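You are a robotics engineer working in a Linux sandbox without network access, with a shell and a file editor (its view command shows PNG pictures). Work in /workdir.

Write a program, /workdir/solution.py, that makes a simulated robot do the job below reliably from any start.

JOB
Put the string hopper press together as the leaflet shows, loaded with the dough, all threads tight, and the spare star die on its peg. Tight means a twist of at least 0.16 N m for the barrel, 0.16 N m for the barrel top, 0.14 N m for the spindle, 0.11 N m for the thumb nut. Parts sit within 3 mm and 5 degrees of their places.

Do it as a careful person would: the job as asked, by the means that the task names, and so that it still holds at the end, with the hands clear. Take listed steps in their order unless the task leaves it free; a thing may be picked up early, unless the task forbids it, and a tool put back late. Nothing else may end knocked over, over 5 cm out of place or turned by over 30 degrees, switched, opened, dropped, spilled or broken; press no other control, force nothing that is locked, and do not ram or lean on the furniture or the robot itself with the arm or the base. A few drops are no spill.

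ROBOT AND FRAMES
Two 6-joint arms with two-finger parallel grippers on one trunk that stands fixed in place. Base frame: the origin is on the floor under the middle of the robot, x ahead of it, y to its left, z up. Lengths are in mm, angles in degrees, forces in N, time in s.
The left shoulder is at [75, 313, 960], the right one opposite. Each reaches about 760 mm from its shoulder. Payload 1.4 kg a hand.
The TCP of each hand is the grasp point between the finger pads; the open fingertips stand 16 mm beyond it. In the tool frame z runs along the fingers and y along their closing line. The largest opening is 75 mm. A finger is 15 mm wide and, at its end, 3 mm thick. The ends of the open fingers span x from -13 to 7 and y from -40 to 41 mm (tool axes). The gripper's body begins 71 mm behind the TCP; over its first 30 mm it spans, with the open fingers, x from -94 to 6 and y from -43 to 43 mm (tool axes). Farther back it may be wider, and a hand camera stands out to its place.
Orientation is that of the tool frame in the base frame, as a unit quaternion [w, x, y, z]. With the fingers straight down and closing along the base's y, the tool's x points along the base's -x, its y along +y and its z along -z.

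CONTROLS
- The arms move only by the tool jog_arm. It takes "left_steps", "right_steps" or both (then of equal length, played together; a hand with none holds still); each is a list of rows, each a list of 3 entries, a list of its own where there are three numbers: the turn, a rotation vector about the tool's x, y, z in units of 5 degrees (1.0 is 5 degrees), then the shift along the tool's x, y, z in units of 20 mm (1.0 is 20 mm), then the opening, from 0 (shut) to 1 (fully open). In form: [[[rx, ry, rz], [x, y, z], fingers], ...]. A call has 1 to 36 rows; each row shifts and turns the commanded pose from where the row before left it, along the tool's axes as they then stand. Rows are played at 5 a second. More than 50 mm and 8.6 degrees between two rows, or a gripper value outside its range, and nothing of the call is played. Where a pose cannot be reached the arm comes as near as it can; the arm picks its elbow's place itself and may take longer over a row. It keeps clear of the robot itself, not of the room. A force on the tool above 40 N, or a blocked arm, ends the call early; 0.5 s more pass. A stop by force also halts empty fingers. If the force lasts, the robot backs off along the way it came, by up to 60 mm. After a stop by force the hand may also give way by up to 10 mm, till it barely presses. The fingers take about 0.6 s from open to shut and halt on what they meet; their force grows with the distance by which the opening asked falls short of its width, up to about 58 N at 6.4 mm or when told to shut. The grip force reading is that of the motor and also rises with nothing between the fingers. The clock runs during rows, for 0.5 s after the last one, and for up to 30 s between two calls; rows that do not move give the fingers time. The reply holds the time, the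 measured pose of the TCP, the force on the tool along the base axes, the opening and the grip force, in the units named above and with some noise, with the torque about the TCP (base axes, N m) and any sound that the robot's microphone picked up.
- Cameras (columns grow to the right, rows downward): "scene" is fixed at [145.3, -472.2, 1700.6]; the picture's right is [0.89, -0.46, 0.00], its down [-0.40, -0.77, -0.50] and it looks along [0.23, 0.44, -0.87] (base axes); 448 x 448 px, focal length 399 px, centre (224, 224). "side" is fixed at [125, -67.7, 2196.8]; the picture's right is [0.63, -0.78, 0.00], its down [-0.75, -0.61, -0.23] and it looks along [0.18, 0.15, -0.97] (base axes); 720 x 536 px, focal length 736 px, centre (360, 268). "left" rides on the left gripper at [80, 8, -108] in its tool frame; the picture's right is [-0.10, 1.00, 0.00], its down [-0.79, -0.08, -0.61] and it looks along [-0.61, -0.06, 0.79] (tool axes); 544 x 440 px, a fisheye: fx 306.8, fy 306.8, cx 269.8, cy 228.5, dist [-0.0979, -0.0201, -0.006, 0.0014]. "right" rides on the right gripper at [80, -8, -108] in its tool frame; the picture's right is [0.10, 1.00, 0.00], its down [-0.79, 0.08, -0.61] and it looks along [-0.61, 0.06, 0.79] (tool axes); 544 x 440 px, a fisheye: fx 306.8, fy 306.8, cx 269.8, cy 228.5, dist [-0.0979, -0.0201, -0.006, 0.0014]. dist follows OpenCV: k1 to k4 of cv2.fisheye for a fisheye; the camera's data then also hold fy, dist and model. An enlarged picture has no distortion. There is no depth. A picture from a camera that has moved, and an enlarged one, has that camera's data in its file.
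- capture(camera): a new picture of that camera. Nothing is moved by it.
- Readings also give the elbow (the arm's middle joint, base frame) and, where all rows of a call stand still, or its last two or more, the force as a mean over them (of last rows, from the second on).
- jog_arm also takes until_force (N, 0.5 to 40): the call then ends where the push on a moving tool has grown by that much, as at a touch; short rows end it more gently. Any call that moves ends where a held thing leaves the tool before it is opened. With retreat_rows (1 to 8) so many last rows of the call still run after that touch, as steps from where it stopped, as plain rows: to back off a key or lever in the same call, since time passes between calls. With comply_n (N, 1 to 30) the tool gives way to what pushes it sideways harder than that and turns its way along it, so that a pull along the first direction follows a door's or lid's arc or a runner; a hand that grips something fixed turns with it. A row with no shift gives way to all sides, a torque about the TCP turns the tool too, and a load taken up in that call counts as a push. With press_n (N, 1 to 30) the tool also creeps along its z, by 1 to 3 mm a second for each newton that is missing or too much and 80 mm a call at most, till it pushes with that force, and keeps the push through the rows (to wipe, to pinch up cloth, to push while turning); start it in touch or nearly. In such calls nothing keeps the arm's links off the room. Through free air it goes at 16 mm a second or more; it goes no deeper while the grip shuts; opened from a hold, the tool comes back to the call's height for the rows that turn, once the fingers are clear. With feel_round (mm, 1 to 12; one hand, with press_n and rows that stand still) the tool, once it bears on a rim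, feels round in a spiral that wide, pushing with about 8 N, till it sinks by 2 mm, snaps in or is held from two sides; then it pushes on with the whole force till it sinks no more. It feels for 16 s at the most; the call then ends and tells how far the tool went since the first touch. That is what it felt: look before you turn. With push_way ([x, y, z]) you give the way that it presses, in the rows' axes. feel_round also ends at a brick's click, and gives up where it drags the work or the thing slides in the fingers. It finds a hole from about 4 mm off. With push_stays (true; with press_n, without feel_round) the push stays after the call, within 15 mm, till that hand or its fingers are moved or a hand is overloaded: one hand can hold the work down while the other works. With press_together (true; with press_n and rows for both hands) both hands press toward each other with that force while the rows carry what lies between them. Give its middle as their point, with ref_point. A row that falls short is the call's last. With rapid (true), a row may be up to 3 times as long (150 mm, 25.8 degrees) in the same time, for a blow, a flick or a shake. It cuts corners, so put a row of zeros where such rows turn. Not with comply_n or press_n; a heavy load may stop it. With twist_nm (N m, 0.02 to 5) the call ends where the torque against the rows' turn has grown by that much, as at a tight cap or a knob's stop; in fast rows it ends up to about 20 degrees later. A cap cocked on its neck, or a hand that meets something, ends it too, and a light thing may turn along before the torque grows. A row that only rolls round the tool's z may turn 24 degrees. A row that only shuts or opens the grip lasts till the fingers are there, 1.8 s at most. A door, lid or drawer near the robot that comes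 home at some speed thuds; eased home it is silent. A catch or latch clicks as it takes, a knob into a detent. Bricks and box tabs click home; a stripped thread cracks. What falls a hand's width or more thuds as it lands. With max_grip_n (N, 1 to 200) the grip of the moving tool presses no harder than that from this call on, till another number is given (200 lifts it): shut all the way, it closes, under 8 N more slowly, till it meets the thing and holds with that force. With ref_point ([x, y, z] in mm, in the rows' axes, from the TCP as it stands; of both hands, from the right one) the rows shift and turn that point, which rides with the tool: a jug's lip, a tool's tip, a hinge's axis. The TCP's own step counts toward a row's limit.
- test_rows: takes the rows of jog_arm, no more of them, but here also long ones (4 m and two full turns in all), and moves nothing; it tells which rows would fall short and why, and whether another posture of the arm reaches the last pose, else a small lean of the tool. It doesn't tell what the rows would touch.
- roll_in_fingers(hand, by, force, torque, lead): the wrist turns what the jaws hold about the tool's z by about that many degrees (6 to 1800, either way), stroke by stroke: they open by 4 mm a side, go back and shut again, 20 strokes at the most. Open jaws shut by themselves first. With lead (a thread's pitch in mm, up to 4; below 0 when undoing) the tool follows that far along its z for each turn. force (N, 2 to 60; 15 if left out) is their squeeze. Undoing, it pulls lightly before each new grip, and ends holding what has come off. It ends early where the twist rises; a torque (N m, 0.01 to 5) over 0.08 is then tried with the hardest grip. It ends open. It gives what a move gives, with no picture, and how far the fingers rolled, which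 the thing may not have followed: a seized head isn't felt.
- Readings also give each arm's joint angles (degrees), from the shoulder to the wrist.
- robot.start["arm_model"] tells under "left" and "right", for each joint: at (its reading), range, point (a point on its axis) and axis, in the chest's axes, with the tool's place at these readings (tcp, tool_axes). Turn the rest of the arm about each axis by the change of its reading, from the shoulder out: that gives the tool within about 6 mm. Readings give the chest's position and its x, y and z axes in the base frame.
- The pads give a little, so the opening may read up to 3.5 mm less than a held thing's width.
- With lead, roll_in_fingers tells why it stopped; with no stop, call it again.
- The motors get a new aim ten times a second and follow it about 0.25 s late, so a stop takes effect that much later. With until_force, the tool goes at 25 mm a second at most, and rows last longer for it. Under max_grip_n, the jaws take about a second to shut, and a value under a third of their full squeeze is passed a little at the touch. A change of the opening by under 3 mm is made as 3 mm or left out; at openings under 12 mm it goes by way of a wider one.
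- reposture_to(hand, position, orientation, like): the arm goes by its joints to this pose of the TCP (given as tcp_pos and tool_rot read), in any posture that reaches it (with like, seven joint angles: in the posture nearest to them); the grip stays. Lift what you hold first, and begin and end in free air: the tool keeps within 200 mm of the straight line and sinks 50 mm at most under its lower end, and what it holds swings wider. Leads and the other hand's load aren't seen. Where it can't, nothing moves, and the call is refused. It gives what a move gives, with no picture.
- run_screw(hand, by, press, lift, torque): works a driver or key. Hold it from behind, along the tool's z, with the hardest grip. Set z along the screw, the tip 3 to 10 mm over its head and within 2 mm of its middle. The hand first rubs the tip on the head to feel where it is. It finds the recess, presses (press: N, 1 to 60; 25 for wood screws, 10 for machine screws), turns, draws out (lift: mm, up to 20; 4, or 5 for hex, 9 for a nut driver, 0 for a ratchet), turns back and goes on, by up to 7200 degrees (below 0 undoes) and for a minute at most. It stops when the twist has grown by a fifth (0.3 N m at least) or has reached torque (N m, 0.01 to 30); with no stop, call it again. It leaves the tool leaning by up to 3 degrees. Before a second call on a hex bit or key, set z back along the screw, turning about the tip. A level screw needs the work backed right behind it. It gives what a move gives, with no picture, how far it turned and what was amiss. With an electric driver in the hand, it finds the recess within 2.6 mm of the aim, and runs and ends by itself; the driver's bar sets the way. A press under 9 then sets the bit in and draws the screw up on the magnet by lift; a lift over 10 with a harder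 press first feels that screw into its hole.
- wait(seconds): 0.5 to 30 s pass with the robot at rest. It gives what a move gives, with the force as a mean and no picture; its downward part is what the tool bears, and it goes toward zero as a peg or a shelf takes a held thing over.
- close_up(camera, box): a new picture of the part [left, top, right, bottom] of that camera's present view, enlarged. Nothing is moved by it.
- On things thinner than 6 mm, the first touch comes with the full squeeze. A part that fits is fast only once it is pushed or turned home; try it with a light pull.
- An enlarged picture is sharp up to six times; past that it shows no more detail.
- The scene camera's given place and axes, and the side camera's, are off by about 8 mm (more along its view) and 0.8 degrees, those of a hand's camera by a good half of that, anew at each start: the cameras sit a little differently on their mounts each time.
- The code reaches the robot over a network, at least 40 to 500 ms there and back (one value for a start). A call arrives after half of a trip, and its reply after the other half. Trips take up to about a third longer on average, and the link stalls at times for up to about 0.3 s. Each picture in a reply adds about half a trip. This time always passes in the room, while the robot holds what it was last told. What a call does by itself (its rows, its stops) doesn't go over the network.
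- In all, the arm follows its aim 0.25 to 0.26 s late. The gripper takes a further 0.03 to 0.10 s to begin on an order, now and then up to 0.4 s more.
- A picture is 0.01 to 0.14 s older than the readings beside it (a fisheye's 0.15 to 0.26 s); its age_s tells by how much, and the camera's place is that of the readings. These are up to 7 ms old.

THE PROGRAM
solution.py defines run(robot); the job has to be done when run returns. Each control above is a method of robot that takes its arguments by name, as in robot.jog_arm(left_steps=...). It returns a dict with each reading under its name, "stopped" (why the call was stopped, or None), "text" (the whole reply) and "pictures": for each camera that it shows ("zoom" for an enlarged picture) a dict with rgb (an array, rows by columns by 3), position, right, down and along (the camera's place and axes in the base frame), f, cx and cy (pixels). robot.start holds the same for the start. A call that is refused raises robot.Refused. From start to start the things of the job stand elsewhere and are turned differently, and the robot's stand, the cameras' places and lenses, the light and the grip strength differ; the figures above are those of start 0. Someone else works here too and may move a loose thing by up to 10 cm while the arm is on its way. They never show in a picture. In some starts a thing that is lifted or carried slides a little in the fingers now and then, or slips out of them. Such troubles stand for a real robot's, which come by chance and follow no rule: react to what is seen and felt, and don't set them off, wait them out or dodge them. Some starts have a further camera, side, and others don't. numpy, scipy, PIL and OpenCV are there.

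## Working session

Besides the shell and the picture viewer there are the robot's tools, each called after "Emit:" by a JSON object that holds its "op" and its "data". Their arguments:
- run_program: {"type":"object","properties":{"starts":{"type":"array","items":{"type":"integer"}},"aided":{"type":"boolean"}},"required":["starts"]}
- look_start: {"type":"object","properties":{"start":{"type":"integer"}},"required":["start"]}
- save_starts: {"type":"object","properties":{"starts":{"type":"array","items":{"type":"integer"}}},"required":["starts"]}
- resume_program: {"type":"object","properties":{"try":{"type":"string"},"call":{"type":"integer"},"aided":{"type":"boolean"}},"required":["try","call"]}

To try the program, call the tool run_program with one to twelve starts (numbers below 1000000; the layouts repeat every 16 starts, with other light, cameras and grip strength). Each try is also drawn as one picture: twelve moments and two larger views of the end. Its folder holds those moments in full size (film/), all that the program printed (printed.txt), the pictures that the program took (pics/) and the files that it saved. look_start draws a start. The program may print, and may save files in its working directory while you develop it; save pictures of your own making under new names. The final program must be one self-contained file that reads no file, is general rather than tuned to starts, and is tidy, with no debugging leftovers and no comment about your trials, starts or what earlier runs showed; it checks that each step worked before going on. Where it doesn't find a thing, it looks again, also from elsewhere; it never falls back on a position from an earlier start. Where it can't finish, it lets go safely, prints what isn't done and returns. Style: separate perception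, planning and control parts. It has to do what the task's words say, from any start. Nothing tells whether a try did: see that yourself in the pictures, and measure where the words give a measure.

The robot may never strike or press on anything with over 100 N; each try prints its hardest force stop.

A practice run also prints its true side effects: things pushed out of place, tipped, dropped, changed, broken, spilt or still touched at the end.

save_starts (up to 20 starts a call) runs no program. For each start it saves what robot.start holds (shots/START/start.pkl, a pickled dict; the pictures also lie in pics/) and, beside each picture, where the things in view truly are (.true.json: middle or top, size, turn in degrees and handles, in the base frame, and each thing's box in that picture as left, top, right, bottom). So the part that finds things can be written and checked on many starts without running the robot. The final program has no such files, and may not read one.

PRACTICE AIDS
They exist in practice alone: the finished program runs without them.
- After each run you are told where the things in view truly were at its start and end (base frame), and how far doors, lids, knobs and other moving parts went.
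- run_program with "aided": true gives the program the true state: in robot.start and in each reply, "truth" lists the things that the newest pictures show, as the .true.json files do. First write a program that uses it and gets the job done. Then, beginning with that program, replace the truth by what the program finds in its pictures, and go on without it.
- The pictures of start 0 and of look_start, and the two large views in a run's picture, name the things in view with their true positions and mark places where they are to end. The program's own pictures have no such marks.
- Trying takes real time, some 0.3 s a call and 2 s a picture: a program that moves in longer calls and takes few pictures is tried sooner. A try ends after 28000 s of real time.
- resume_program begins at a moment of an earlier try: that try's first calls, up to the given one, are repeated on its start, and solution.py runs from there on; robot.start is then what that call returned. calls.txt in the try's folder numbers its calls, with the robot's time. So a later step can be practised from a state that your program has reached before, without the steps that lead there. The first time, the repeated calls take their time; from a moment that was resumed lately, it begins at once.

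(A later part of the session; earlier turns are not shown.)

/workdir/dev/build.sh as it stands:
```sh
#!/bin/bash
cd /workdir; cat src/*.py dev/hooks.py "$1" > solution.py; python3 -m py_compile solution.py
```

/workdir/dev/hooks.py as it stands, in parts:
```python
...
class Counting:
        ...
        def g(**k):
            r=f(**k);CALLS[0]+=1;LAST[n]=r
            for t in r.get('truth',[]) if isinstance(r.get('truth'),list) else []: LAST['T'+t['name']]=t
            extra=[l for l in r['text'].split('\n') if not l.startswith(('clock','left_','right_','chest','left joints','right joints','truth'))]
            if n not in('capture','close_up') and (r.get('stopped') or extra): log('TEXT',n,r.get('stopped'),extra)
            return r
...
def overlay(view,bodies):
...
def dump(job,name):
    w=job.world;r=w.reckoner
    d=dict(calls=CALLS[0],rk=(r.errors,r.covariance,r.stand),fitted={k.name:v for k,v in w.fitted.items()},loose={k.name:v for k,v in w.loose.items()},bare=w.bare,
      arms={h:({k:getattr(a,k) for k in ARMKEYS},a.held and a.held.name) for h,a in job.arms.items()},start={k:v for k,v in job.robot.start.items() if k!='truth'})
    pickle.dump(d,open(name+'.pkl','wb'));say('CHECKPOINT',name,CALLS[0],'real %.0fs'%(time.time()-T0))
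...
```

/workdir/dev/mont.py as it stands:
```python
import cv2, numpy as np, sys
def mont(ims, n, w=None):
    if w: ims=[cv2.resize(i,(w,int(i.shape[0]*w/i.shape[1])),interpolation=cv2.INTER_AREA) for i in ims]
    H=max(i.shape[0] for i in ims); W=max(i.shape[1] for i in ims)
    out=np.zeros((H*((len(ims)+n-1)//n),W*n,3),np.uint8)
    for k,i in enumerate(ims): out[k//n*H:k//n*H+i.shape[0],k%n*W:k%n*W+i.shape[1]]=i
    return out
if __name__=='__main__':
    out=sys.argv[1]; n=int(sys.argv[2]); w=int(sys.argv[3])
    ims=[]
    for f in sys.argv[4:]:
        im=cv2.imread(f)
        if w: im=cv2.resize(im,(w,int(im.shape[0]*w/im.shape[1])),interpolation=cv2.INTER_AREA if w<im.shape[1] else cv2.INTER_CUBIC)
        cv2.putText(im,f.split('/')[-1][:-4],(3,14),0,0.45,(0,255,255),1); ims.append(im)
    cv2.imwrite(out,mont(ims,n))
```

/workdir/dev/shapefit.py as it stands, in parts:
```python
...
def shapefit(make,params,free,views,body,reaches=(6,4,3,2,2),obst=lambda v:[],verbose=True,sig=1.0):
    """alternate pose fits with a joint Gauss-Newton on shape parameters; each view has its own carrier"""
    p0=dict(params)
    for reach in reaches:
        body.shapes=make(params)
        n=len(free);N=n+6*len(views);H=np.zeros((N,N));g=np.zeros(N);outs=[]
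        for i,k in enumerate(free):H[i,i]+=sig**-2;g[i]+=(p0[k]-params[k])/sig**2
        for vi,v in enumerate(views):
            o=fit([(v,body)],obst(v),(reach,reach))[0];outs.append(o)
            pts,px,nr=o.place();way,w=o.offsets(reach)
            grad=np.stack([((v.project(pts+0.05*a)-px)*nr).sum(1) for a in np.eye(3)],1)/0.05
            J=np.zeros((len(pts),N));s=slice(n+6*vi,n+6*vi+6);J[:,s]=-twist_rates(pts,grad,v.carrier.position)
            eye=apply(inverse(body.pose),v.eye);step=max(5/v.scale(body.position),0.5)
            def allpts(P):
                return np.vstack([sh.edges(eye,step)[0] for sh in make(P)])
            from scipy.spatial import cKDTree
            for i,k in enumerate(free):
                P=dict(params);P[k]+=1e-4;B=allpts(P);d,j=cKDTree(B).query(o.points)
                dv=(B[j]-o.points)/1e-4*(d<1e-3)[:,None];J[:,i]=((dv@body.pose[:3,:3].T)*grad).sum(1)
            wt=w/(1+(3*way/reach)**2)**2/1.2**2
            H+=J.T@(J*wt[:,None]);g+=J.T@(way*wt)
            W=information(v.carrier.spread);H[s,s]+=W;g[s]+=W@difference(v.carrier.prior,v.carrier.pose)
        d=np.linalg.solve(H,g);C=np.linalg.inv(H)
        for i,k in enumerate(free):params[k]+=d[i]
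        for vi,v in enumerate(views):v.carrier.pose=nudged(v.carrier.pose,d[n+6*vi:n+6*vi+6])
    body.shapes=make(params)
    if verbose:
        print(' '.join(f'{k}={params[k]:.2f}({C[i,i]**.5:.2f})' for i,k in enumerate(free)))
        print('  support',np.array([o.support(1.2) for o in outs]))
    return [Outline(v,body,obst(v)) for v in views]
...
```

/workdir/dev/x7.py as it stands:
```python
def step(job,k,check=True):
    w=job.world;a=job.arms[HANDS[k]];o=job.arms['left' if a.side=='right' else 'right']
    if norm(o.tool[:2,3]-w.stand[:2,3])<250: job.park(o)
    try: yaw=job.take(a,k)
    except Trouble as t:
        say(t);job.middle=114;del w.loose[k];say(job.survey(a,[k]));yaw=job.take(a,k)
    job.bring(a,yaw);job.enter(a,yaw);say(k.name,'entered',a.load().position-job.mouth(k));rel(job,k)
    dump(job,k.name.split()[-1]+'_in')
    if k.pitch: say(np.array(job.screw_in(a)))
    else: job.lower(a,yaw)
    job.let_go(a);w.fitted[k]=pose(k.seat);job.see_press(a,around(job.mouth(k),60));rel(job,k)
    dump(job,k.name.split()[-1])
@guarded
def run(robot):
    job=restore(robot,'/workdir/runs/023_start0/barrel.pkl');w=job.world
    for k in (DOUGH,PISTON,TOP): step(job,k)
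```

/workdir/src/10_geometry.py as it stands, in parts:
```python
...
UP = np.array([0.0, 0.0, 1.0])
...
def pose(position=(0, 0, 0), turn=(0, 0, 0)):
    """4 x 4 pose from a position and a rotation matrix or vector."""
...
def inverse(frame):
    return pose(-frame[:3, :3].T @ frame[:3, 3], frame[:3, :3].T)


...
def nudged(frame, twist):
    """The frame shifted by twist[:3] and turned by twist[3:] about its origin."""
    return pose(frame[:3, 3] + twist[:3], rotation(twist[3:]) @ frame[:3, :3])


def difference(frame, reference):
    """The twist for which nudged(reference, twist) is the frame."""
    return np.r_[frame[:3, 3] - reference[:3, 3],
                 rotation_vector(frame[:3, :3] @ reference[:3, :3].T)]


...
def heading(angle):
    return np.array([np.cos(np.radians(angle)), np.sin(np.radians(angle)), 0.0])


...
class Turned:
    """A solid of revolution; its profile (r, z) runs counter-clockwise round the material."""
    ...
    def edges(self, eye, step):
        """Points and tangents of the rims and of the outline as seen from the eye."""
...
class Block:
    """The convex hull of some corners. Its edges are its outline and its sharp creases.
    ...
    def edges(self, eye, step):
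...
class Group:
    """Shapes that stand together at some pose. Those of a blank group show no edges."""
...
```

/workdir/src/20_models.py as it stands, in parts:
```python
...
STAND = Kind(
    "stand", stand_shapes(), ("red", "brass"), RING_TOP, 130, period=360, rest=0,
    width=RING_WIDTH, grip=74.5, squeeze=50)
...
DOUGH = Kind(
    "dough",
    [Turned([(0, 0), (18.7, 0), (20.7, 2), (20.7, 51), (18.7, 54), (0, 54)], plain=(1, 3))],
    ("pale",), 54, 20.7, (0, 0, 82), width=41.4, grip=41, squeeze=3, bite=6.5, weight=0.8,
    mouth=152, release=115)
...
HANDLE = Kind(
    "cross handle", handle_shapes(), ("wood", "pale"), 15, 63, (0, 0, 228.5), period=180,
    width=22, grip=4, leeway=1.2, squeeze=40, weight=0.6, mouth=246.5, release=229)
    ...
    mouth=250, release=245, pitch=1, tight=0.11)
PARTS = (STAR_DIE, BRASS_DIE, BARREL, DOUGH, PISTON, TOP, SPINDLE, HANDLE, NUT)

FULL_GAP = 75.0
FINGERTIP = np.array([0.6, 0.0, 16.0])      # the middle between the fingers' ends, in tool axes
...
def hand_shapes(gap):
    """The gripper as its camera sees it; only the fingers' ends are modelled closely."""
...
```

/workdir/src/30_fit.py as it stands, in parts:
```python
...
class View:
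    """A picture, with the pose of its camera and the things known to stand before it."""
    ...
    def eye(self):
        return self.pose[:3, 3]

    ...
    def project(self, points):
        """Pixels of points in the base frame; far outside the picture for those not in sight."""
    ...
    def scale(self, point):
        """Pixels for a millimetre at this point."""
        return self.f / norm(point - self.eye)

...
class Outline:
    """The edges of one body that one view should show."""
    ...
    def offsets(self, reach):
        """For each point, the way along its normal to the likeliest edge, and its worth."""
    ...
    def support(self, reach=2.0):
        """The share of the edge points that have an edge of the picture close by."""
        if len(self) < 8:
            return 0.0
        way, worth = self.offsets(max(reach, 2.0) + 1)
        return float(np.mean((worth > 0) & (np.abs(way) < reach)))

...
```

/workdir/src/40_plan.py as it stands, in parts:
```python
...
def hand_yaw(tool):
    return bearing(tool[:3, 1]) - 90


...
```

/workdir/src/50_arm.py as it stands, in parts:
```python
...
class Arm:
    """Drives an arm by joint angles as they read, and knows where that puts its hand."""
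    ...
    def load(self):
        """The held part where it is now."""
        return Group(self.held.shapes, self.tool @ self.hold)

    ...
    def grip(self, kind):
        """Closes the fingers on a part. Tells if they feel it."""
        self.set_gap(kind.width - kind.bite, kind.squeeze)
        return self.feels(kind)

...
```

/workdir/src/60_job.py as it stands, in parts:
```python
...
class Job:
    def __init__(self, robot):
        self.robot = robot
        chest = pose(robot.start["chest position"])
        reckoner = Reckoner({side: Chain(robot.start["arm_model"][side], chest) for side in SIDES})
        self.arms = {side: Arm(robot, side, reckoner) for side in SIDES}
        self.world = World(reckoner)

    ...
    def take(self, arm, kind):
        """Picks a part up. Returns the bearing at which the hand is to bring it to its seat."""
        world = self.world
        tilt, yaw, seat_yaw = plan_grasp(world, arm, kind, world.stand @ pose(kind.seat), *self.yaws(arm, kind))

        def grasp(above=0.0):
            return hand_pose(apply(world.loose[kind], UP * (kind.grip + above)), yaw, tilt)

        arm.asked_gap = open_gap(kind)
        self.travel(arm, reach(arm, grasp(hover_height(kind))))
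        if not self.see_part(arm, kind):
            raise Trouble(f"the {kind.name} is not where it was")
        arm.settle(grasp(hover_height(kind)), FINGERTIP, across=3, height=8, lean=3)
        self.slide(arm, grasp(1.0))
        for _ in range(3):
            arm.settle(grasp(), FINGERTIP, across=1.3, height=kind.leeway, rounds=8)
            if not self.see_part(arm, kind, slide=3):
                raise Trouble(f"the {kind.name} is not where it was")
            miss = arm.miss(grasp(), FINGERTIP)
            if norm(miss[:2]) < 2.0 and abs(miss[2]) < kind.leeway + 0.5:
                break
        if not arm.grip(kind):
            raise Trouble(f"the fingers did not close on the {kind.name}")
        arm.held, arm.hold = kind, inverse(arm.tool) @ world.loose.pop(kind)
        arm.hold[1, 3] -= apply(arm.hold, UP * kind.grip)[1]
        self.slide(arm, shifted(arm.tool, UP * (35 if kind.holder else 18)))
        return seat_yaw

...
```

```bash
cd /workdir; df -h . | tail -1; du -sh runs; cat >> dev/hooks.py <<'E'
_look=Arm.look;_place=Arm.place_view;JOB=[];RECS=open('looks.pkl','wb')
def record(s,v):
    if not JOB: return
    w=JOB[0].world
    pickle.dump(dict(n=CALLS[0],side=s.side,f=v.f,centre=v.centre,position=list(v.read),pose=v.pose,tool=s.tool,gap=s.gap,held=s.held and s.held.name,hold=s.hold,stand=w.stand,
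      fitted={k.name:x for k,x in w.fitted.items()},loose={k.name:x for k,x in w.loose.items()},truth={k[1:]:(t['centre'],t['foot_top_z'],t['yaw'],t['tilt']) for k,t in LAST.items() if k[0]=='T'}),RECS);RECS.flush()
_vinit=View.__init__
def vinit(s,picture,frame=None): _vinit(s,picture,frame);s.read=picture['position']
View.__init__=vinit
def place(s,v): _place(s,v);record(s,v);return v
Arm.place_view=place
_jinit=Job.__init__
def jinit(s,robot): _jinit(s,robot);JOB[:]=[s]
Job.__init__=jinit
E
cat > dev/looks.py <<'E'
from core import *
from scipy.spatial import cKDTree
KINDS={k.name:k for k in (STAND,*PARTS)}
def looks(run,first=False):
    run=glob.glob('/workdir/runs/%s*'%run)[0];f=open(run+'/looks.pkl','rb');R={}
    while True:
        try: r=pickle.load(f)
        except EOFError: break
        if not(first and r['n'] in R): R[r['n']]=r
    J=[(p,json.load(open(p))) for p in sorted(glob.glob(run+'/pics/*.json')) if 'true' not in p]
    for r in R.values():
        for p,j in J:
            if np.allclose(j['position'],r['position'],atol=.01) and abs(j['f']-r['f'])<.01 and abs(j['cx']-.5-r['centre'][0])<.01: r['file']=p
    return R
def view_of(r):
    j=json.load(open(r['file']));j['rgb']=cv2.imread(r['file'][:-4]+'png')[...,::-1].copy()
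    v=View(j,r['pose'].copy());v.screens=[Group(hand_shapes(r['gap']),r['tool'])];return v
def press_of(r,skip=()):
    return Group([*STAND.shapes,*[Group(KINDS[k].shapes,x) for k,x in r['fitted'].items() if k not in skip]],r['stand'])
def shapefit(make,params,free,items,reaches=(6,4,3,2,2,2),sig=1.5):
    """items: [view, pose, spread(6), obstacles]; make(params,i)->shapes"""
    p0=dict(params);n=len(free);priors=[it[1].copy() for it in items]
    for reach in reaches:
        N=n+6*len(items);H=np.zeros((N,N));g=np.zeros(N);sup=[]
        for i,k in enumerate(free):H[i,i]+=sig**-2;g[i]+=(p0[k]-params[k])/sig**2
        for vi,(v,P,spread,obst) in enumerate(items):
            body=Group(make(params,vi),P);o=Outline(v,body,[*v.screens,*obst]);sup.append(o.support(1.2))
            pts,px,nr=o.place();way,w=o.offsets(reach)
            grad=np.stack([((v.project(pts+0.05*a)-px)*nr).sum(1) for a in np.eye(3)],1)/0.05
            J=np.zeros((len(pts),N));s=slice(n+6*vi,n+6*vi+6);J[:,s]=np.c_[grad,np.radians(np.cross(pts-body.position,grad))]
            step=max(5/v.scale(body.position),0.5)
            for i,k in enumerate(free):
                Q=dict(params);Q[k]+=1e-4;B=Group(make(Q,vi),P).edges(v.eye,step)[0];d,j=cKDTree(B).query(pts)
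                J[:,i]=((B[j]-pts)/1e-4*(d<1e-2)[:,None]*grad).sum(1)
            wt=w/(1+(3*way/reach)**2)**2/1.2**2
            H+=J.T@(J*wt[:,None]);g+=J.T@(way*wt)
            W=np.diag(1/np.square(np.array(spread,float)));H[s,s]+=W;g[s]+=W@difference(priors[vi],P)
        d=np.linalg.solve(H,g);C=np.linalg.inv(H)
        for i,k in enumerate(free):params[k]+=d[i]
        for vi,it in enumerate(items):it[1]=nudged(it[1],d[n+6*vi:n+6*vi+6])
    print(' '.join(f'{k}={params[k]:.2f}({C[i,i]**.5:.2f})' for i,k in enumerate(free)),'\n  support',np.array(sup))
    ims=[overlay(v,[Group(make(params,i),P),*obst]) for i,(v,P,_,obst) in enumerate(items)]
    cv2.imwrite('/tmp/m.jpg',np.hstack([cv2.resize(im,(544,544)) if im.shape[0]!=544 else im for im in ims[:3]]))
E
rm dev/shapefit.py dev/s2.py dev/f1.py
python3 - <<'E'
p='src/20_models.py';s=open(p).read()
s=s.replace('''PARTS = (STAR''','''PARTS = (STAR''')
s=s.replace('''FULL_GAP = 75.0''','''

@cache
def held_shapes(kind, gap):
    """A part's shapes between fingers that close along its y. The dough gives in the grip."""
    if kind is not DOUGH:
        return kind.shapes
    ring = np.array([heading(angle) for angle in np.arange(0, 360, 7.5)]) * (1, gap / kind.width, 0)
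    return [Block(np.vstack([ring * r + UP * z for r, z in kind.shapes[0].profile if r]), crease=30)]


FULL_GAP = 75.0''').replace("\n\n\n\n@cache\ndef held","\n\n\n@cache\ndef held")
open(p,'w').write(s)
p='src/50_arm.py';s=open(p).read()
s=s.replace("Group(self.held.shapes, self.tool @ self.hold)","Group(held_shapes(self.held, round(self.gap, 1)), self.tool @ self.hold)")
open(p,'w').write(s)
p='src/60_job.py';s=open(p).read()
s=s.replace("        arm.held, arm.hold = kind, inverse(arm.tool) @ world.loose.pop(kind)\n","""        frame = world.loose.pop(kind)
        frame = frame if kind is HANDLE else pose(frame[:3, 3], UP * hand_yaw(arm.tool))
        arm.held, arm.hold = kind, inverse(arm.tool) @ frame
""")
open(p,'w').write(s)
E
dev/build.sh dev/x7.py
```

```text
/dev/vda        252G  2.0G   80G   3% /
567M	runs
```

Emit:
{"op": "resume_program", "data": {"try": "023_start0", "call": 200, "aided": true}}

```text
start 0: the program ran to its end; ended at 383 s after 3 calls; force stops 0; side effects: none; picture: runs/028_start0/film.png
truly, at the start (base frame, mm): press stand middle [520.0, 114.0, 761.0], turned 172.0 degrees; brass die middle [444.0, 320.0, 735.0], turned -93.0 degrees; star die middle [449.0, 424.0, 735.0], turned -93.0 degrees; dough roll middle [569.0, 418.0, 751.0], turned -93.0 degrees; piston middle [403.0, -112.0, 736.0], turned -83.0 degrees; cross handle middle [483.0, -152.0, 731.0], turned -83.0 degrees; barrel middle [556.0, -93.0, 765.0], turned -83.0 degrees; barrel top middle [590.0, 335.0, 742.0], turned -64.0 degrees; spindle middle [569.0, -197.0, 769.0], turned -83.0 degrees; thumb nut middle [416.0, -216.0, 736.0], turned -83.0 degrees; yellow t-shirt middle [532.0, 700.0, 742.0], its own corners (two of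 the hem, then the upper outer ends) [[481.0, 676.0, 723.0], [536.0, 706.0, 722.0], [565.0, 638.0, 721.0], [488.0, 815.0, 721.0]], the middle of its top edge [578.0, 735.0, 722.0], 22% lying open; parts tray middle [512.0, 376.0, 727.0], turned -93.0 degrees; parts tray middle [484.0, -162.0, 733.0], turned -83.0 degrees
truly, at the end (base frame, mm): press stand middle [397.0, 54.0, 761.0], turned -177.0 degrees; star die middle [460.0, 56.0, 741.0], turned -136.0 degrees; dough roll middle [508.0, 437.0, 751.0], turned -91.0 degrees; piston middle [403.0, -112.0, 736.0], turned -83.0 degrees; cross handle middle [483.0, -152.0, 731.0], turned -83.0 degrees; barrel middle [372.0, 52.0, 831.0], turned -20.0 degrees; barrel top middle [590.0, 335.0, 742.0], turned -64.0 degrees; spindle middle [569.0, -197.0, 769.0], turned -83.0 degrees; thumb nut middle [416.0, -216.0, 736.0], turned -83.0 degrees; parts tray middle [512.0, 376.0, 727.0], turned -93.0 degrees; yellow t-shirt middle [532.0, 700.0, 742.0], its own corners (two of the hem, then the upper outer ends) [[481.0, 676.0, 723.0], [536.0, 706.0, 722.0], [565.0, 638.0, 721.0], [488.0, 815.0, 721.0]], the middle of its top edge [578.0, 735.0, 722.0], 22% lying open; parts tray middle [484.0, -162.0, 733.0], turned -83.0 degrees; leaflet middle [816.0, 53.0, 853.0], turned -89.0 degrees
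run:1870 run:1906 step:1894 take:1680 see_part:1656 look:1365 place:1886 record:1882 KeyError: 'foot_top_z'
```

```bash
cd /workdir; sed -i "s/truth={k\[1:\]:(t\['centre'\],t\['foot_top_z'\],t\['yaw'\],t\['tilt'\]) for/truth={k[1:]:t for/" dev/hooks.py; dev/build.sh dev/x7.py
```

```text
(no output)
```

Emit:
{"op": "resume_program", "data": {"try": "023_start0", "call": 200, "aided": true}}

```text
start 0: the program ran to its end; ended at 650 s after 130 calls; force stops 0; side effects: none; picture: runs/029_start0/film.png
truly, at the start (base frame, mm): press stand middle [520.0, 114.0, 761.0], turned 172.0 degrees; brass die middle [444.0, 320.0, 735.0], turned -93.0 degrees; star die middle [449.0, 424.0, 735.0], turned -93.0 degrees; dough roll middle [569.0, 418.0, 751.0], turned -93.0 degrees; piston middle [403.0, -112.0, 736.0], turned -83.0 degrees; cross handle middle [483.0, -152.0, 731.0], turned -83.0 degrees; barrel middle [556.0, -93.0, 765.0], turned -83.0 degrees; barrel top middle [590.0, 335.0, 742.0], turned -64.0 degrees; spindle middle [569.0, -197.0, 769.0], turned -83.0 degrees; thumb nut middle [416.0, -216.0, 736.0], turned -83.0 degrees; yellow t-shirt middle [532.0, 700.0, 742.0], its own corners (two of the hem, then the upper outer ends) [[481.0, 676.0, 723.0], [536.0, 706.0, 722.0], [565.0, 638.0, 721.0], [488.0, 815.0, 721.0]], the middle of its top edge [578.0, 735.0, 722.0], 22% lying open; parts tray middle [512.0, 376.0, 727.0], turned -93.0 degrees; parts tray middle [484.0, -162.0, 733.0], turned -83.0 degrees
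truly, at the end (base frame, mm): press stand middle [396.0, 54.0, 761.0], turned -178.0 degrees; star die middle [460.0, 56.0, 741.0], turned -136.0 degrees; dough roll middle [371.0, 51.0, 829.0], turned -144.0 degrees; piston middle [372.0, 52.0, 868.0], turned -63.0 degrees; cross handle middle [483.0, -152.0, 731.0], turned -83.0 degrees; barrel middle [371.0, 53.0, 831.0], turned -22.0 degrees; barrel top middle [371.0, 53.0, 880.0], turned -27.0 degrees; spindle middle [569.0, -197.0, 769.0], turned -83.0 degrees; thumb nut middle [416.0, -216.0, 736.0], turned -83.0 degrees; parts tray middle [484.0, -162.0, 733.0], turned -83.0 degrees; parts tray middle [512.0, 376.0, 727.0], turned -93.0 degrees
the dough is not where it was
[]
dough entered [-3.13  1.08 -6.79]
TRUE dough off [-2.03  0.31] z [143. 198.] yaw 30.0 tilt 1
CHECKPOINT dough_in 220 real 33s
TRUE dough off [-0.02 -2.13] z [ 82. 136.] yaw 34.0 tilt 0
CHECKPOINT dough 224 real 50s
piston entered [-0.37 -0.69 -8.09]
TRUE piston off [ 0.98 -0.13] z [141. 166.] yaw 116.0 tilt 2
CHECKPOINT piston_in 252 real 86s
TRUE piston off [ 0.98 -1.13] z [136. 160.] yaw 115.0 tilt 0
CHECKPOINT piston 256 real 91s
barrel top entered [ 0.97  0.85 -4.63]
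TRUE barrel top off [-0.02 -1.13] z [148. 187.] yaw 147.0 tilt 2
CHECKPOINT top_in 295 real 148s
[0.22 0.28 0.27 0.31 0.33 0.38]
TRUE barrel top off [-0.02 -0.13] z [142. 178.] yaw 151.0 tilt 0
CHECKPOINT top 330 real 304s
```

```bash
cd /workdir; grep "fit " runs/029_start0/dev.log | cut -c1-130; python3 dev/mont.py /tmp/m.jpg 4 450 $(ls runs/029_start0/v0*.jpg | awk 'NR>3' | awk 'NR%2==1' | head -12)
```

```text
[203] fit fix_part sup 0.06 d [11.41  2.11  1.17 -0.    0.01  0.  ] sd [3.04 0.61 2.8  0.4  0.4  0.01]
[207] fit fix_part sup 0.74 d [-0.2   0.74 -1.84  0.12  0.32 -0.  ] sd [0.14 0.07 0.22 0.12 0.25 0.01]
[211] fit fix_part sup 0.87 d [ 0.58 -1.62  0.33  0.14  0.7  -0.  ] sd [0.1  0.05 0.11 0.08 0.17 0.01]
[215] fit fit_hold sup 0.79 d [-1.25  1.21  2.41  0.31  0.04 -0.09] sd [0.16 0.14 0.17 0.17 0.21 0.91]
[215] fit fix_hand sup 0.93 d [ 0.07 -0.97 -0.19 -0.05 -0.06  0.41] sd [0.09 0.08 0.2  0.04 0.04 0.07]
[218] fit fit_hold sup 0.73 d [ 0.13 -0.34  0.11 -0.33 -0.03 -0.23] sd [0.12 0.12 0.27 0.15 0.14 1.18]
[218] fit fix_hand sup 0.89 d [ 0.38  0.23 -1.36 -0.04 -0.07  0.13] sd [0.09 0.09 0.15 0.03 0.03 0.07]
[220] fit fit_hold sup 0.76 d [-0.43  0.54 -0.12  0.63  0.43 -1.17] sd [0.09 0.09 0.11 0.12 0.14 0.8 ]
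[220] fit fix_hand sup 0.88 d [ 0.05 -0.13 -0.19 -0.07  0.06  0.08] sd [0.1  0.08 0.14 0.03 0.03 0.07]
[224] fit fix_hand sup 0.90 d [ 0.9   0.22 -1.25 -0.15 -0.1  -0.23] sd [0.09 0.09 0.13 0.03 0.03 0.07]
[227] fit fix_part sup 0.85 d [-2.37  0.56  1.48 -0.14  0.11 -0.  ] sd [0.09 0.07 0.15 0.15 0.14 0.01]
[238] fit fix_part sup 0.93 d [ 0.29  0.15 -0.23 -0.01 -0.    0.  ] sd [0.06 0.05 0.08 0.09 0.09 0.01]
[242] fit fit_hold sup 0.94 d [ 0.11 -0.11  0.01  0.01  0.37  0.01] sd [0.12 0.17 0.26 0.34 0.34 2.  ]
[242] fit fix_hand sup 0.95 d [-1.42  0.85  0.41  0.    0.07 -0.03] sd [0.08 0.09 0.2  0.04 0.04 0.07]
[250] fit fit_hold sup 0.94 d [-0.07 -0.1   0.13  0.02  0.06 -0.  ] sd [0.06 0.09 0.15 0.21 0.19 2.  ]
[250] fit fix_hand sup 0.92 d [ 0.53  0.7  -0.57  0.12 -0.09 -0.12] sd [0.1  0.11 0.17 0.03 0.03 0.08]
[252] fit fit_hold sup 0.80 d [ 0.06  0.09 -0.04  0.23 -0.14 -0.  ] sd [0.07 0.1  0.13 0.21 0.18 2.  ]
[252] fit fix_hand sup 0.92 d [ 0.01 -0.6  -0.31 -0.17  0.08 -0.09] sd [0.09 0.09 0.11 0.03 0.03 0.06]
[256] fit fix_hand sup 0.88 d [ 0.45  0.53 -0.76  0.08 -0.21 -0.09] sd [0.07 0.09 0.12 0.03 0.03 0.07]
[259] fit fix_part sup 0.88 d [ 1.1   4.2   2.63  0.18 -0.05  0.  ] sd [0.08 0.04 0.08 0.1  0.08 0.01]
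[270] fit fix_part sup 0.94 d [-1.46  1.17  0.79  0.2   0.05  0.  ] sd [0.05 0.02 0.04 0.06 0.06 0.01]
[276] fit fix_part sup 0.92 d [ 0.32 -0.05 -0.34  0.2   0.01  0.  ] sd [0.05 0.03 0.05 0.06 0.06 0.01]
[280] fit fit_hold sup 0.95 d [-0.46 -0.33 -0.09  0.16  0.36 -0.01] sd [0.12 0.09 0.12 0.16 0.16 1.99]
[280] fit fix_hand sup 0.96 d [-0.58 -0.39  0.63 -0.19  0.17 -0.19] sd [0.15 0.11 0.29 0.07 0.09 0.1 ]
[287] fit fit_hold sup 0.94 d [ 0.07 -0.06 -0.09 -0.11 -0.06 -0.  ] sd [0.06 0.05 0.06 0.07 0.08 1.99]
[287] fit fix_hand sup 0.84 d [ 0.24 -0.35 -0.38 -0.1  -0.02 -0.11] sd [0.19 0.12 0.28 0.06 0.08 0.09]
[289] fit fit_hold sup 0.94 d [ 0.04  0.08  0.07  0.49 -0.64 -0.01] sd [0.06 0.05 0.06 0.07 0.08 1.99]
[289] fit fix_hand sup 0.87 d [ 0.34 -0.14 -0.02 -0.04 -0.07 -0.01] sd [0.17 0.11 0.24 0.05 0.07 0.07]
[293] fit fit_hold sup 0.93 d [ 0.02  0.01 -0.05  0.02 -0.02 -0.  ] sd [0.06 0.05 0.06 0.07 0.08 1.99]
[293] fit fix_hand sup 0.85 d [-0.04  0.68  0.03  0.09  0.03 -0.04] sd [0.16 0.1  0.22 0.05 0.06 0.07]
[295] fit fit_hold sup 0.90 d [ 0.67  0.49 -0.04  1.24 -1.77 -0.06] sd [0.07 0.05 0.06 0.09 0.1  1.99]
[295] fit fix_hand sup 0.87 d [-0.26  0.26 -0.17  0.03  0.02  0.  ] sd [0.16 0.11 0.23 0.05 0.07 0.07]
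[330] fit fix_hand sup 0.86 d [ 0.69  1.05  0.71  0.55  0.09 -0.06] sd [0.09 0.09 0.1  0.03 0.03 0.09]
```

View /tmp/m.jpg

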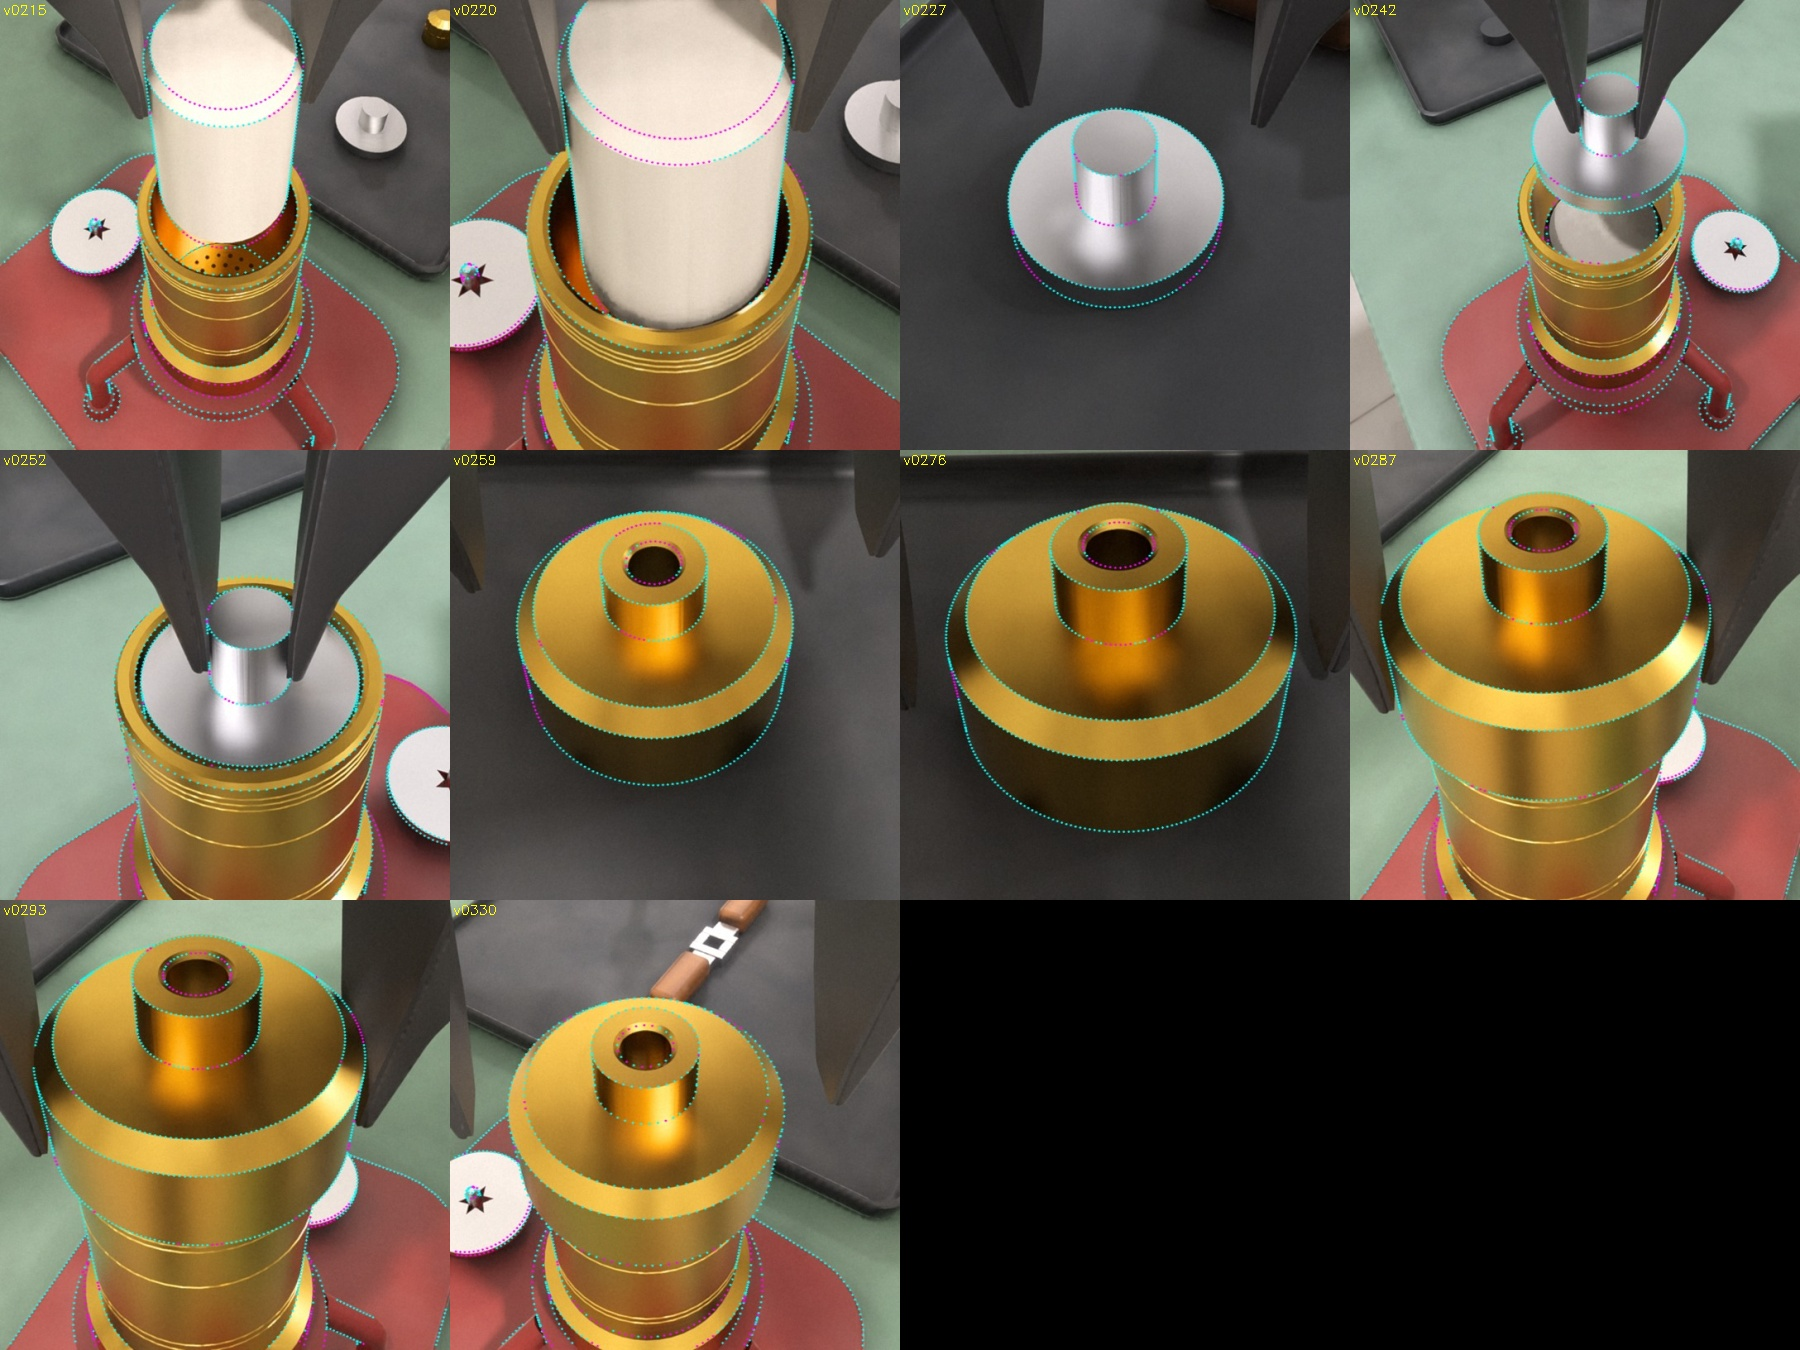

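```bash
cd /workdir; cat > dev/s3.py <<'E'
from looks import *
R=looks('029_start0')
# barrel on the stand
def mk(P,i):
    prof=[(27.5,0),(P['R'],0),(P['R'],P['h1']),(P['r'],P['h2']),(P['r'],P['h3']),(P['r2'],P['H']),(P['ri2'],P['H']),(22.5,P['H']-1),(22.5,12),(27.5,12)]
    return [*STAND.shapes,Turned(prof,pose((0,0,70)),plain=(7,))]
items=[]
for n in (215,218,224,242,250,256,252):
    r=R[n];v=view_of(r);ob=[Group(held_shapes(KINDS[r['held']],r['gap']),r['tool']@r['hold'])] if r['held'] else []
    ob+=[Group([Group(KINDS[k].shapes,x) for k,x in r['fitted'].items() if k!='barrel'],r['stand'])]
    items.append([v,r['stand'].copy(),(2,2,2,.3,.3,.5),ob])
P=dict(R=31,h1=15,r=26.6,h2=18,h3=80.7,r2=25.3,H=82,ri2=22.5);shapefit(mk,P,list(P),items)
def mk(P,i):
    ring=np.array([heading(a) for a in np.arange(0,360,7.5)])*(P['sx']/20.7,P['sy']/20.7,0)
    return [Block(np.vstack([ring*r+UP*z for r,z in ((20.7-P['c0'],0),(20.7,P['z0']),(20.7,P['H']-3),(18.7,P['H']))]),crease=30)]
items=[]
for n in (215,218,220):
    r=R[n];items.append([view_of(r),r['tool']@r['hold'],(2,2,3,1,1,1),[press_of(r)]]);print(r['gap'],r['truth']['dough roll'],(r['tool']@r['hold'])[:3,3])
P=dict(sx=21.5,sy=18.2,H=55,c0=2,z0=2);shapefit(mk,P,list(P),items)
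print([it[1][:3,3] for it in items])
E
python3 dev/s3.py
```

```text
R=30.54(0.03) h1=15.12(0.16) r=26.50(0.03) h2=18.40(0.16) h3=80.99(0.17) r2=25.21(0.04) H=81.40(0.16) ri2=22.42(0.03) 
  support [0.88 0.74 0.73 0.89 0.8  0.81 0.74]
35.6 {'name': 'dough roll', 'centre': [370.0, 55.0, 916.0], 'size': [41.0, 41.0, 54.0], 'yaw': -147.0, 'tilt': 1, 'foot_top_z': [889.0, 944.0]} [361.23  55.35 889.14]
35.6 {'name': 'dough roll', 'centre': [372.0, 52.0, 901.0], 'size': [41.0, 41.0, 54.0], 'yaw': -147.0, 'tilt': 1, 'foot_top_z': [874.0, 929.0]} [364.26  51.49 874.85]
35.6 {'name': 'dough roll', 'centre': [370.0, 53.0, 891.0], 'size': [41.0, 41.0, 54.0], 'yaw': -147.0, 'tilt': 1, 'foot_top_z': [863.0, 918.0]} [361.13  53.63 864.3 ]
sx=21.81(0.32) sy=17.85(0.17) H=54.26(0.93) c0=2.00(1.50) z0=2.69(1.06) 
  support [0.63 0.6  0.51]
[array([361.43,  55.2 , 888.57]), array([364.26,  51.72, 874.69]), array([361.44,  53.32, 864.79])]
```

View /tmp/m.jpg

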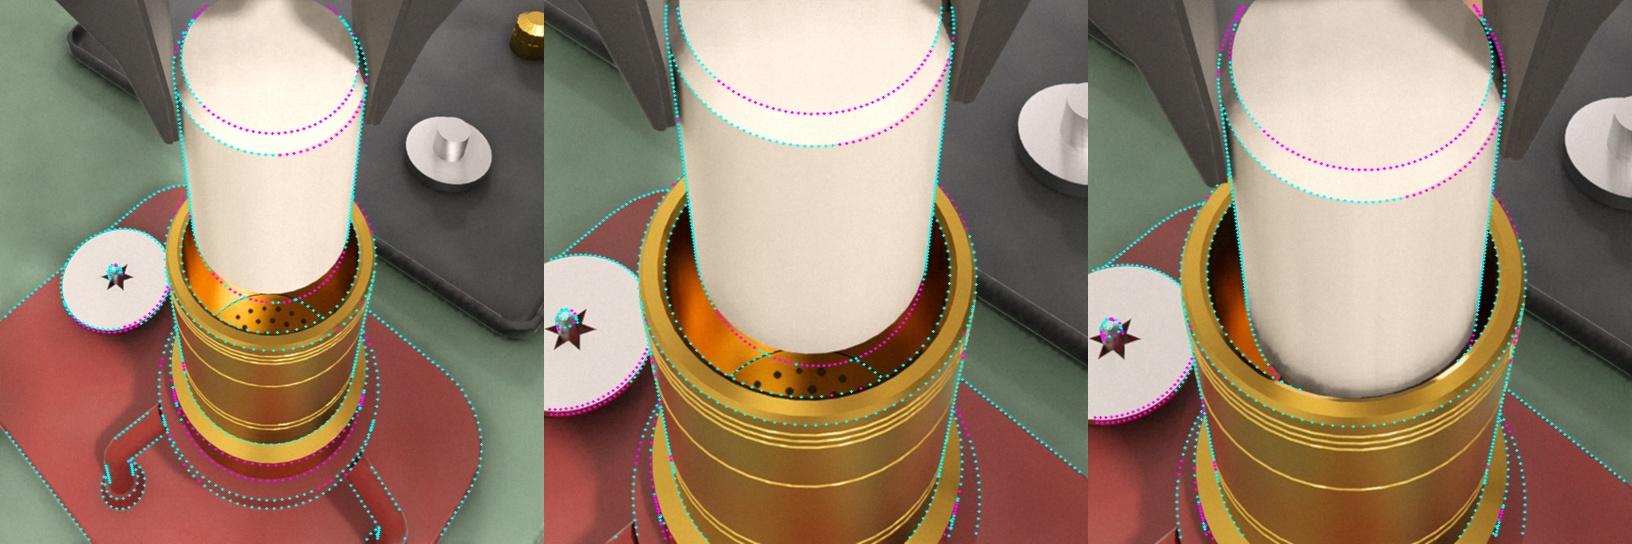

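```bash
cd /workdir && ls && wc -l src/*.py dev/*.py
```

```text
__pycache__
dev
pics
runs
shots
solution.py
src
start0
    17 src/00_head.py
   303 src/10_geometry.py
   168 src/20_models.py
    41 src/25_chain.py
   241 src/30_fit.py
    84 src/32_search.py
    84 src/34_reckon.py
   120 src/36_world.py
   223 src/40_plan.py
   217 src/50_arm.py
   305 src/60_job.py
    17 dev/core.py
    17 dev/e1.py
    27 dev/e2.py
    18 dev/e3.py
    31 dev/e4.py
    11 dev/e5.py
    30 dev/e6.py
    17 dev/e7.py
    87 dev/hooks.py
    26 dev/k1.py
    33 dev/k2.py
    16 dev/k3.py
    33 dev/kin0.py
    24 dev/leaf.py
    48 dev/lib0.py
    43 dev/looks.py
    16 dev/meas.py
    15 dev/mont.py
    23 dev/s1.py
    20 dev/s3.py
    14 dev/t.py
    14 dev/t1.py
    11 dev/truth.py
     8 dev/x1.py
    12 dev/x2.py
    15 dev/x3.py
    21 dev/x4.py
    29 dev/x5.py
    25 dev/x6.py
    16 dev/x7.py
     8 dev/x8.py
  2528 total
```

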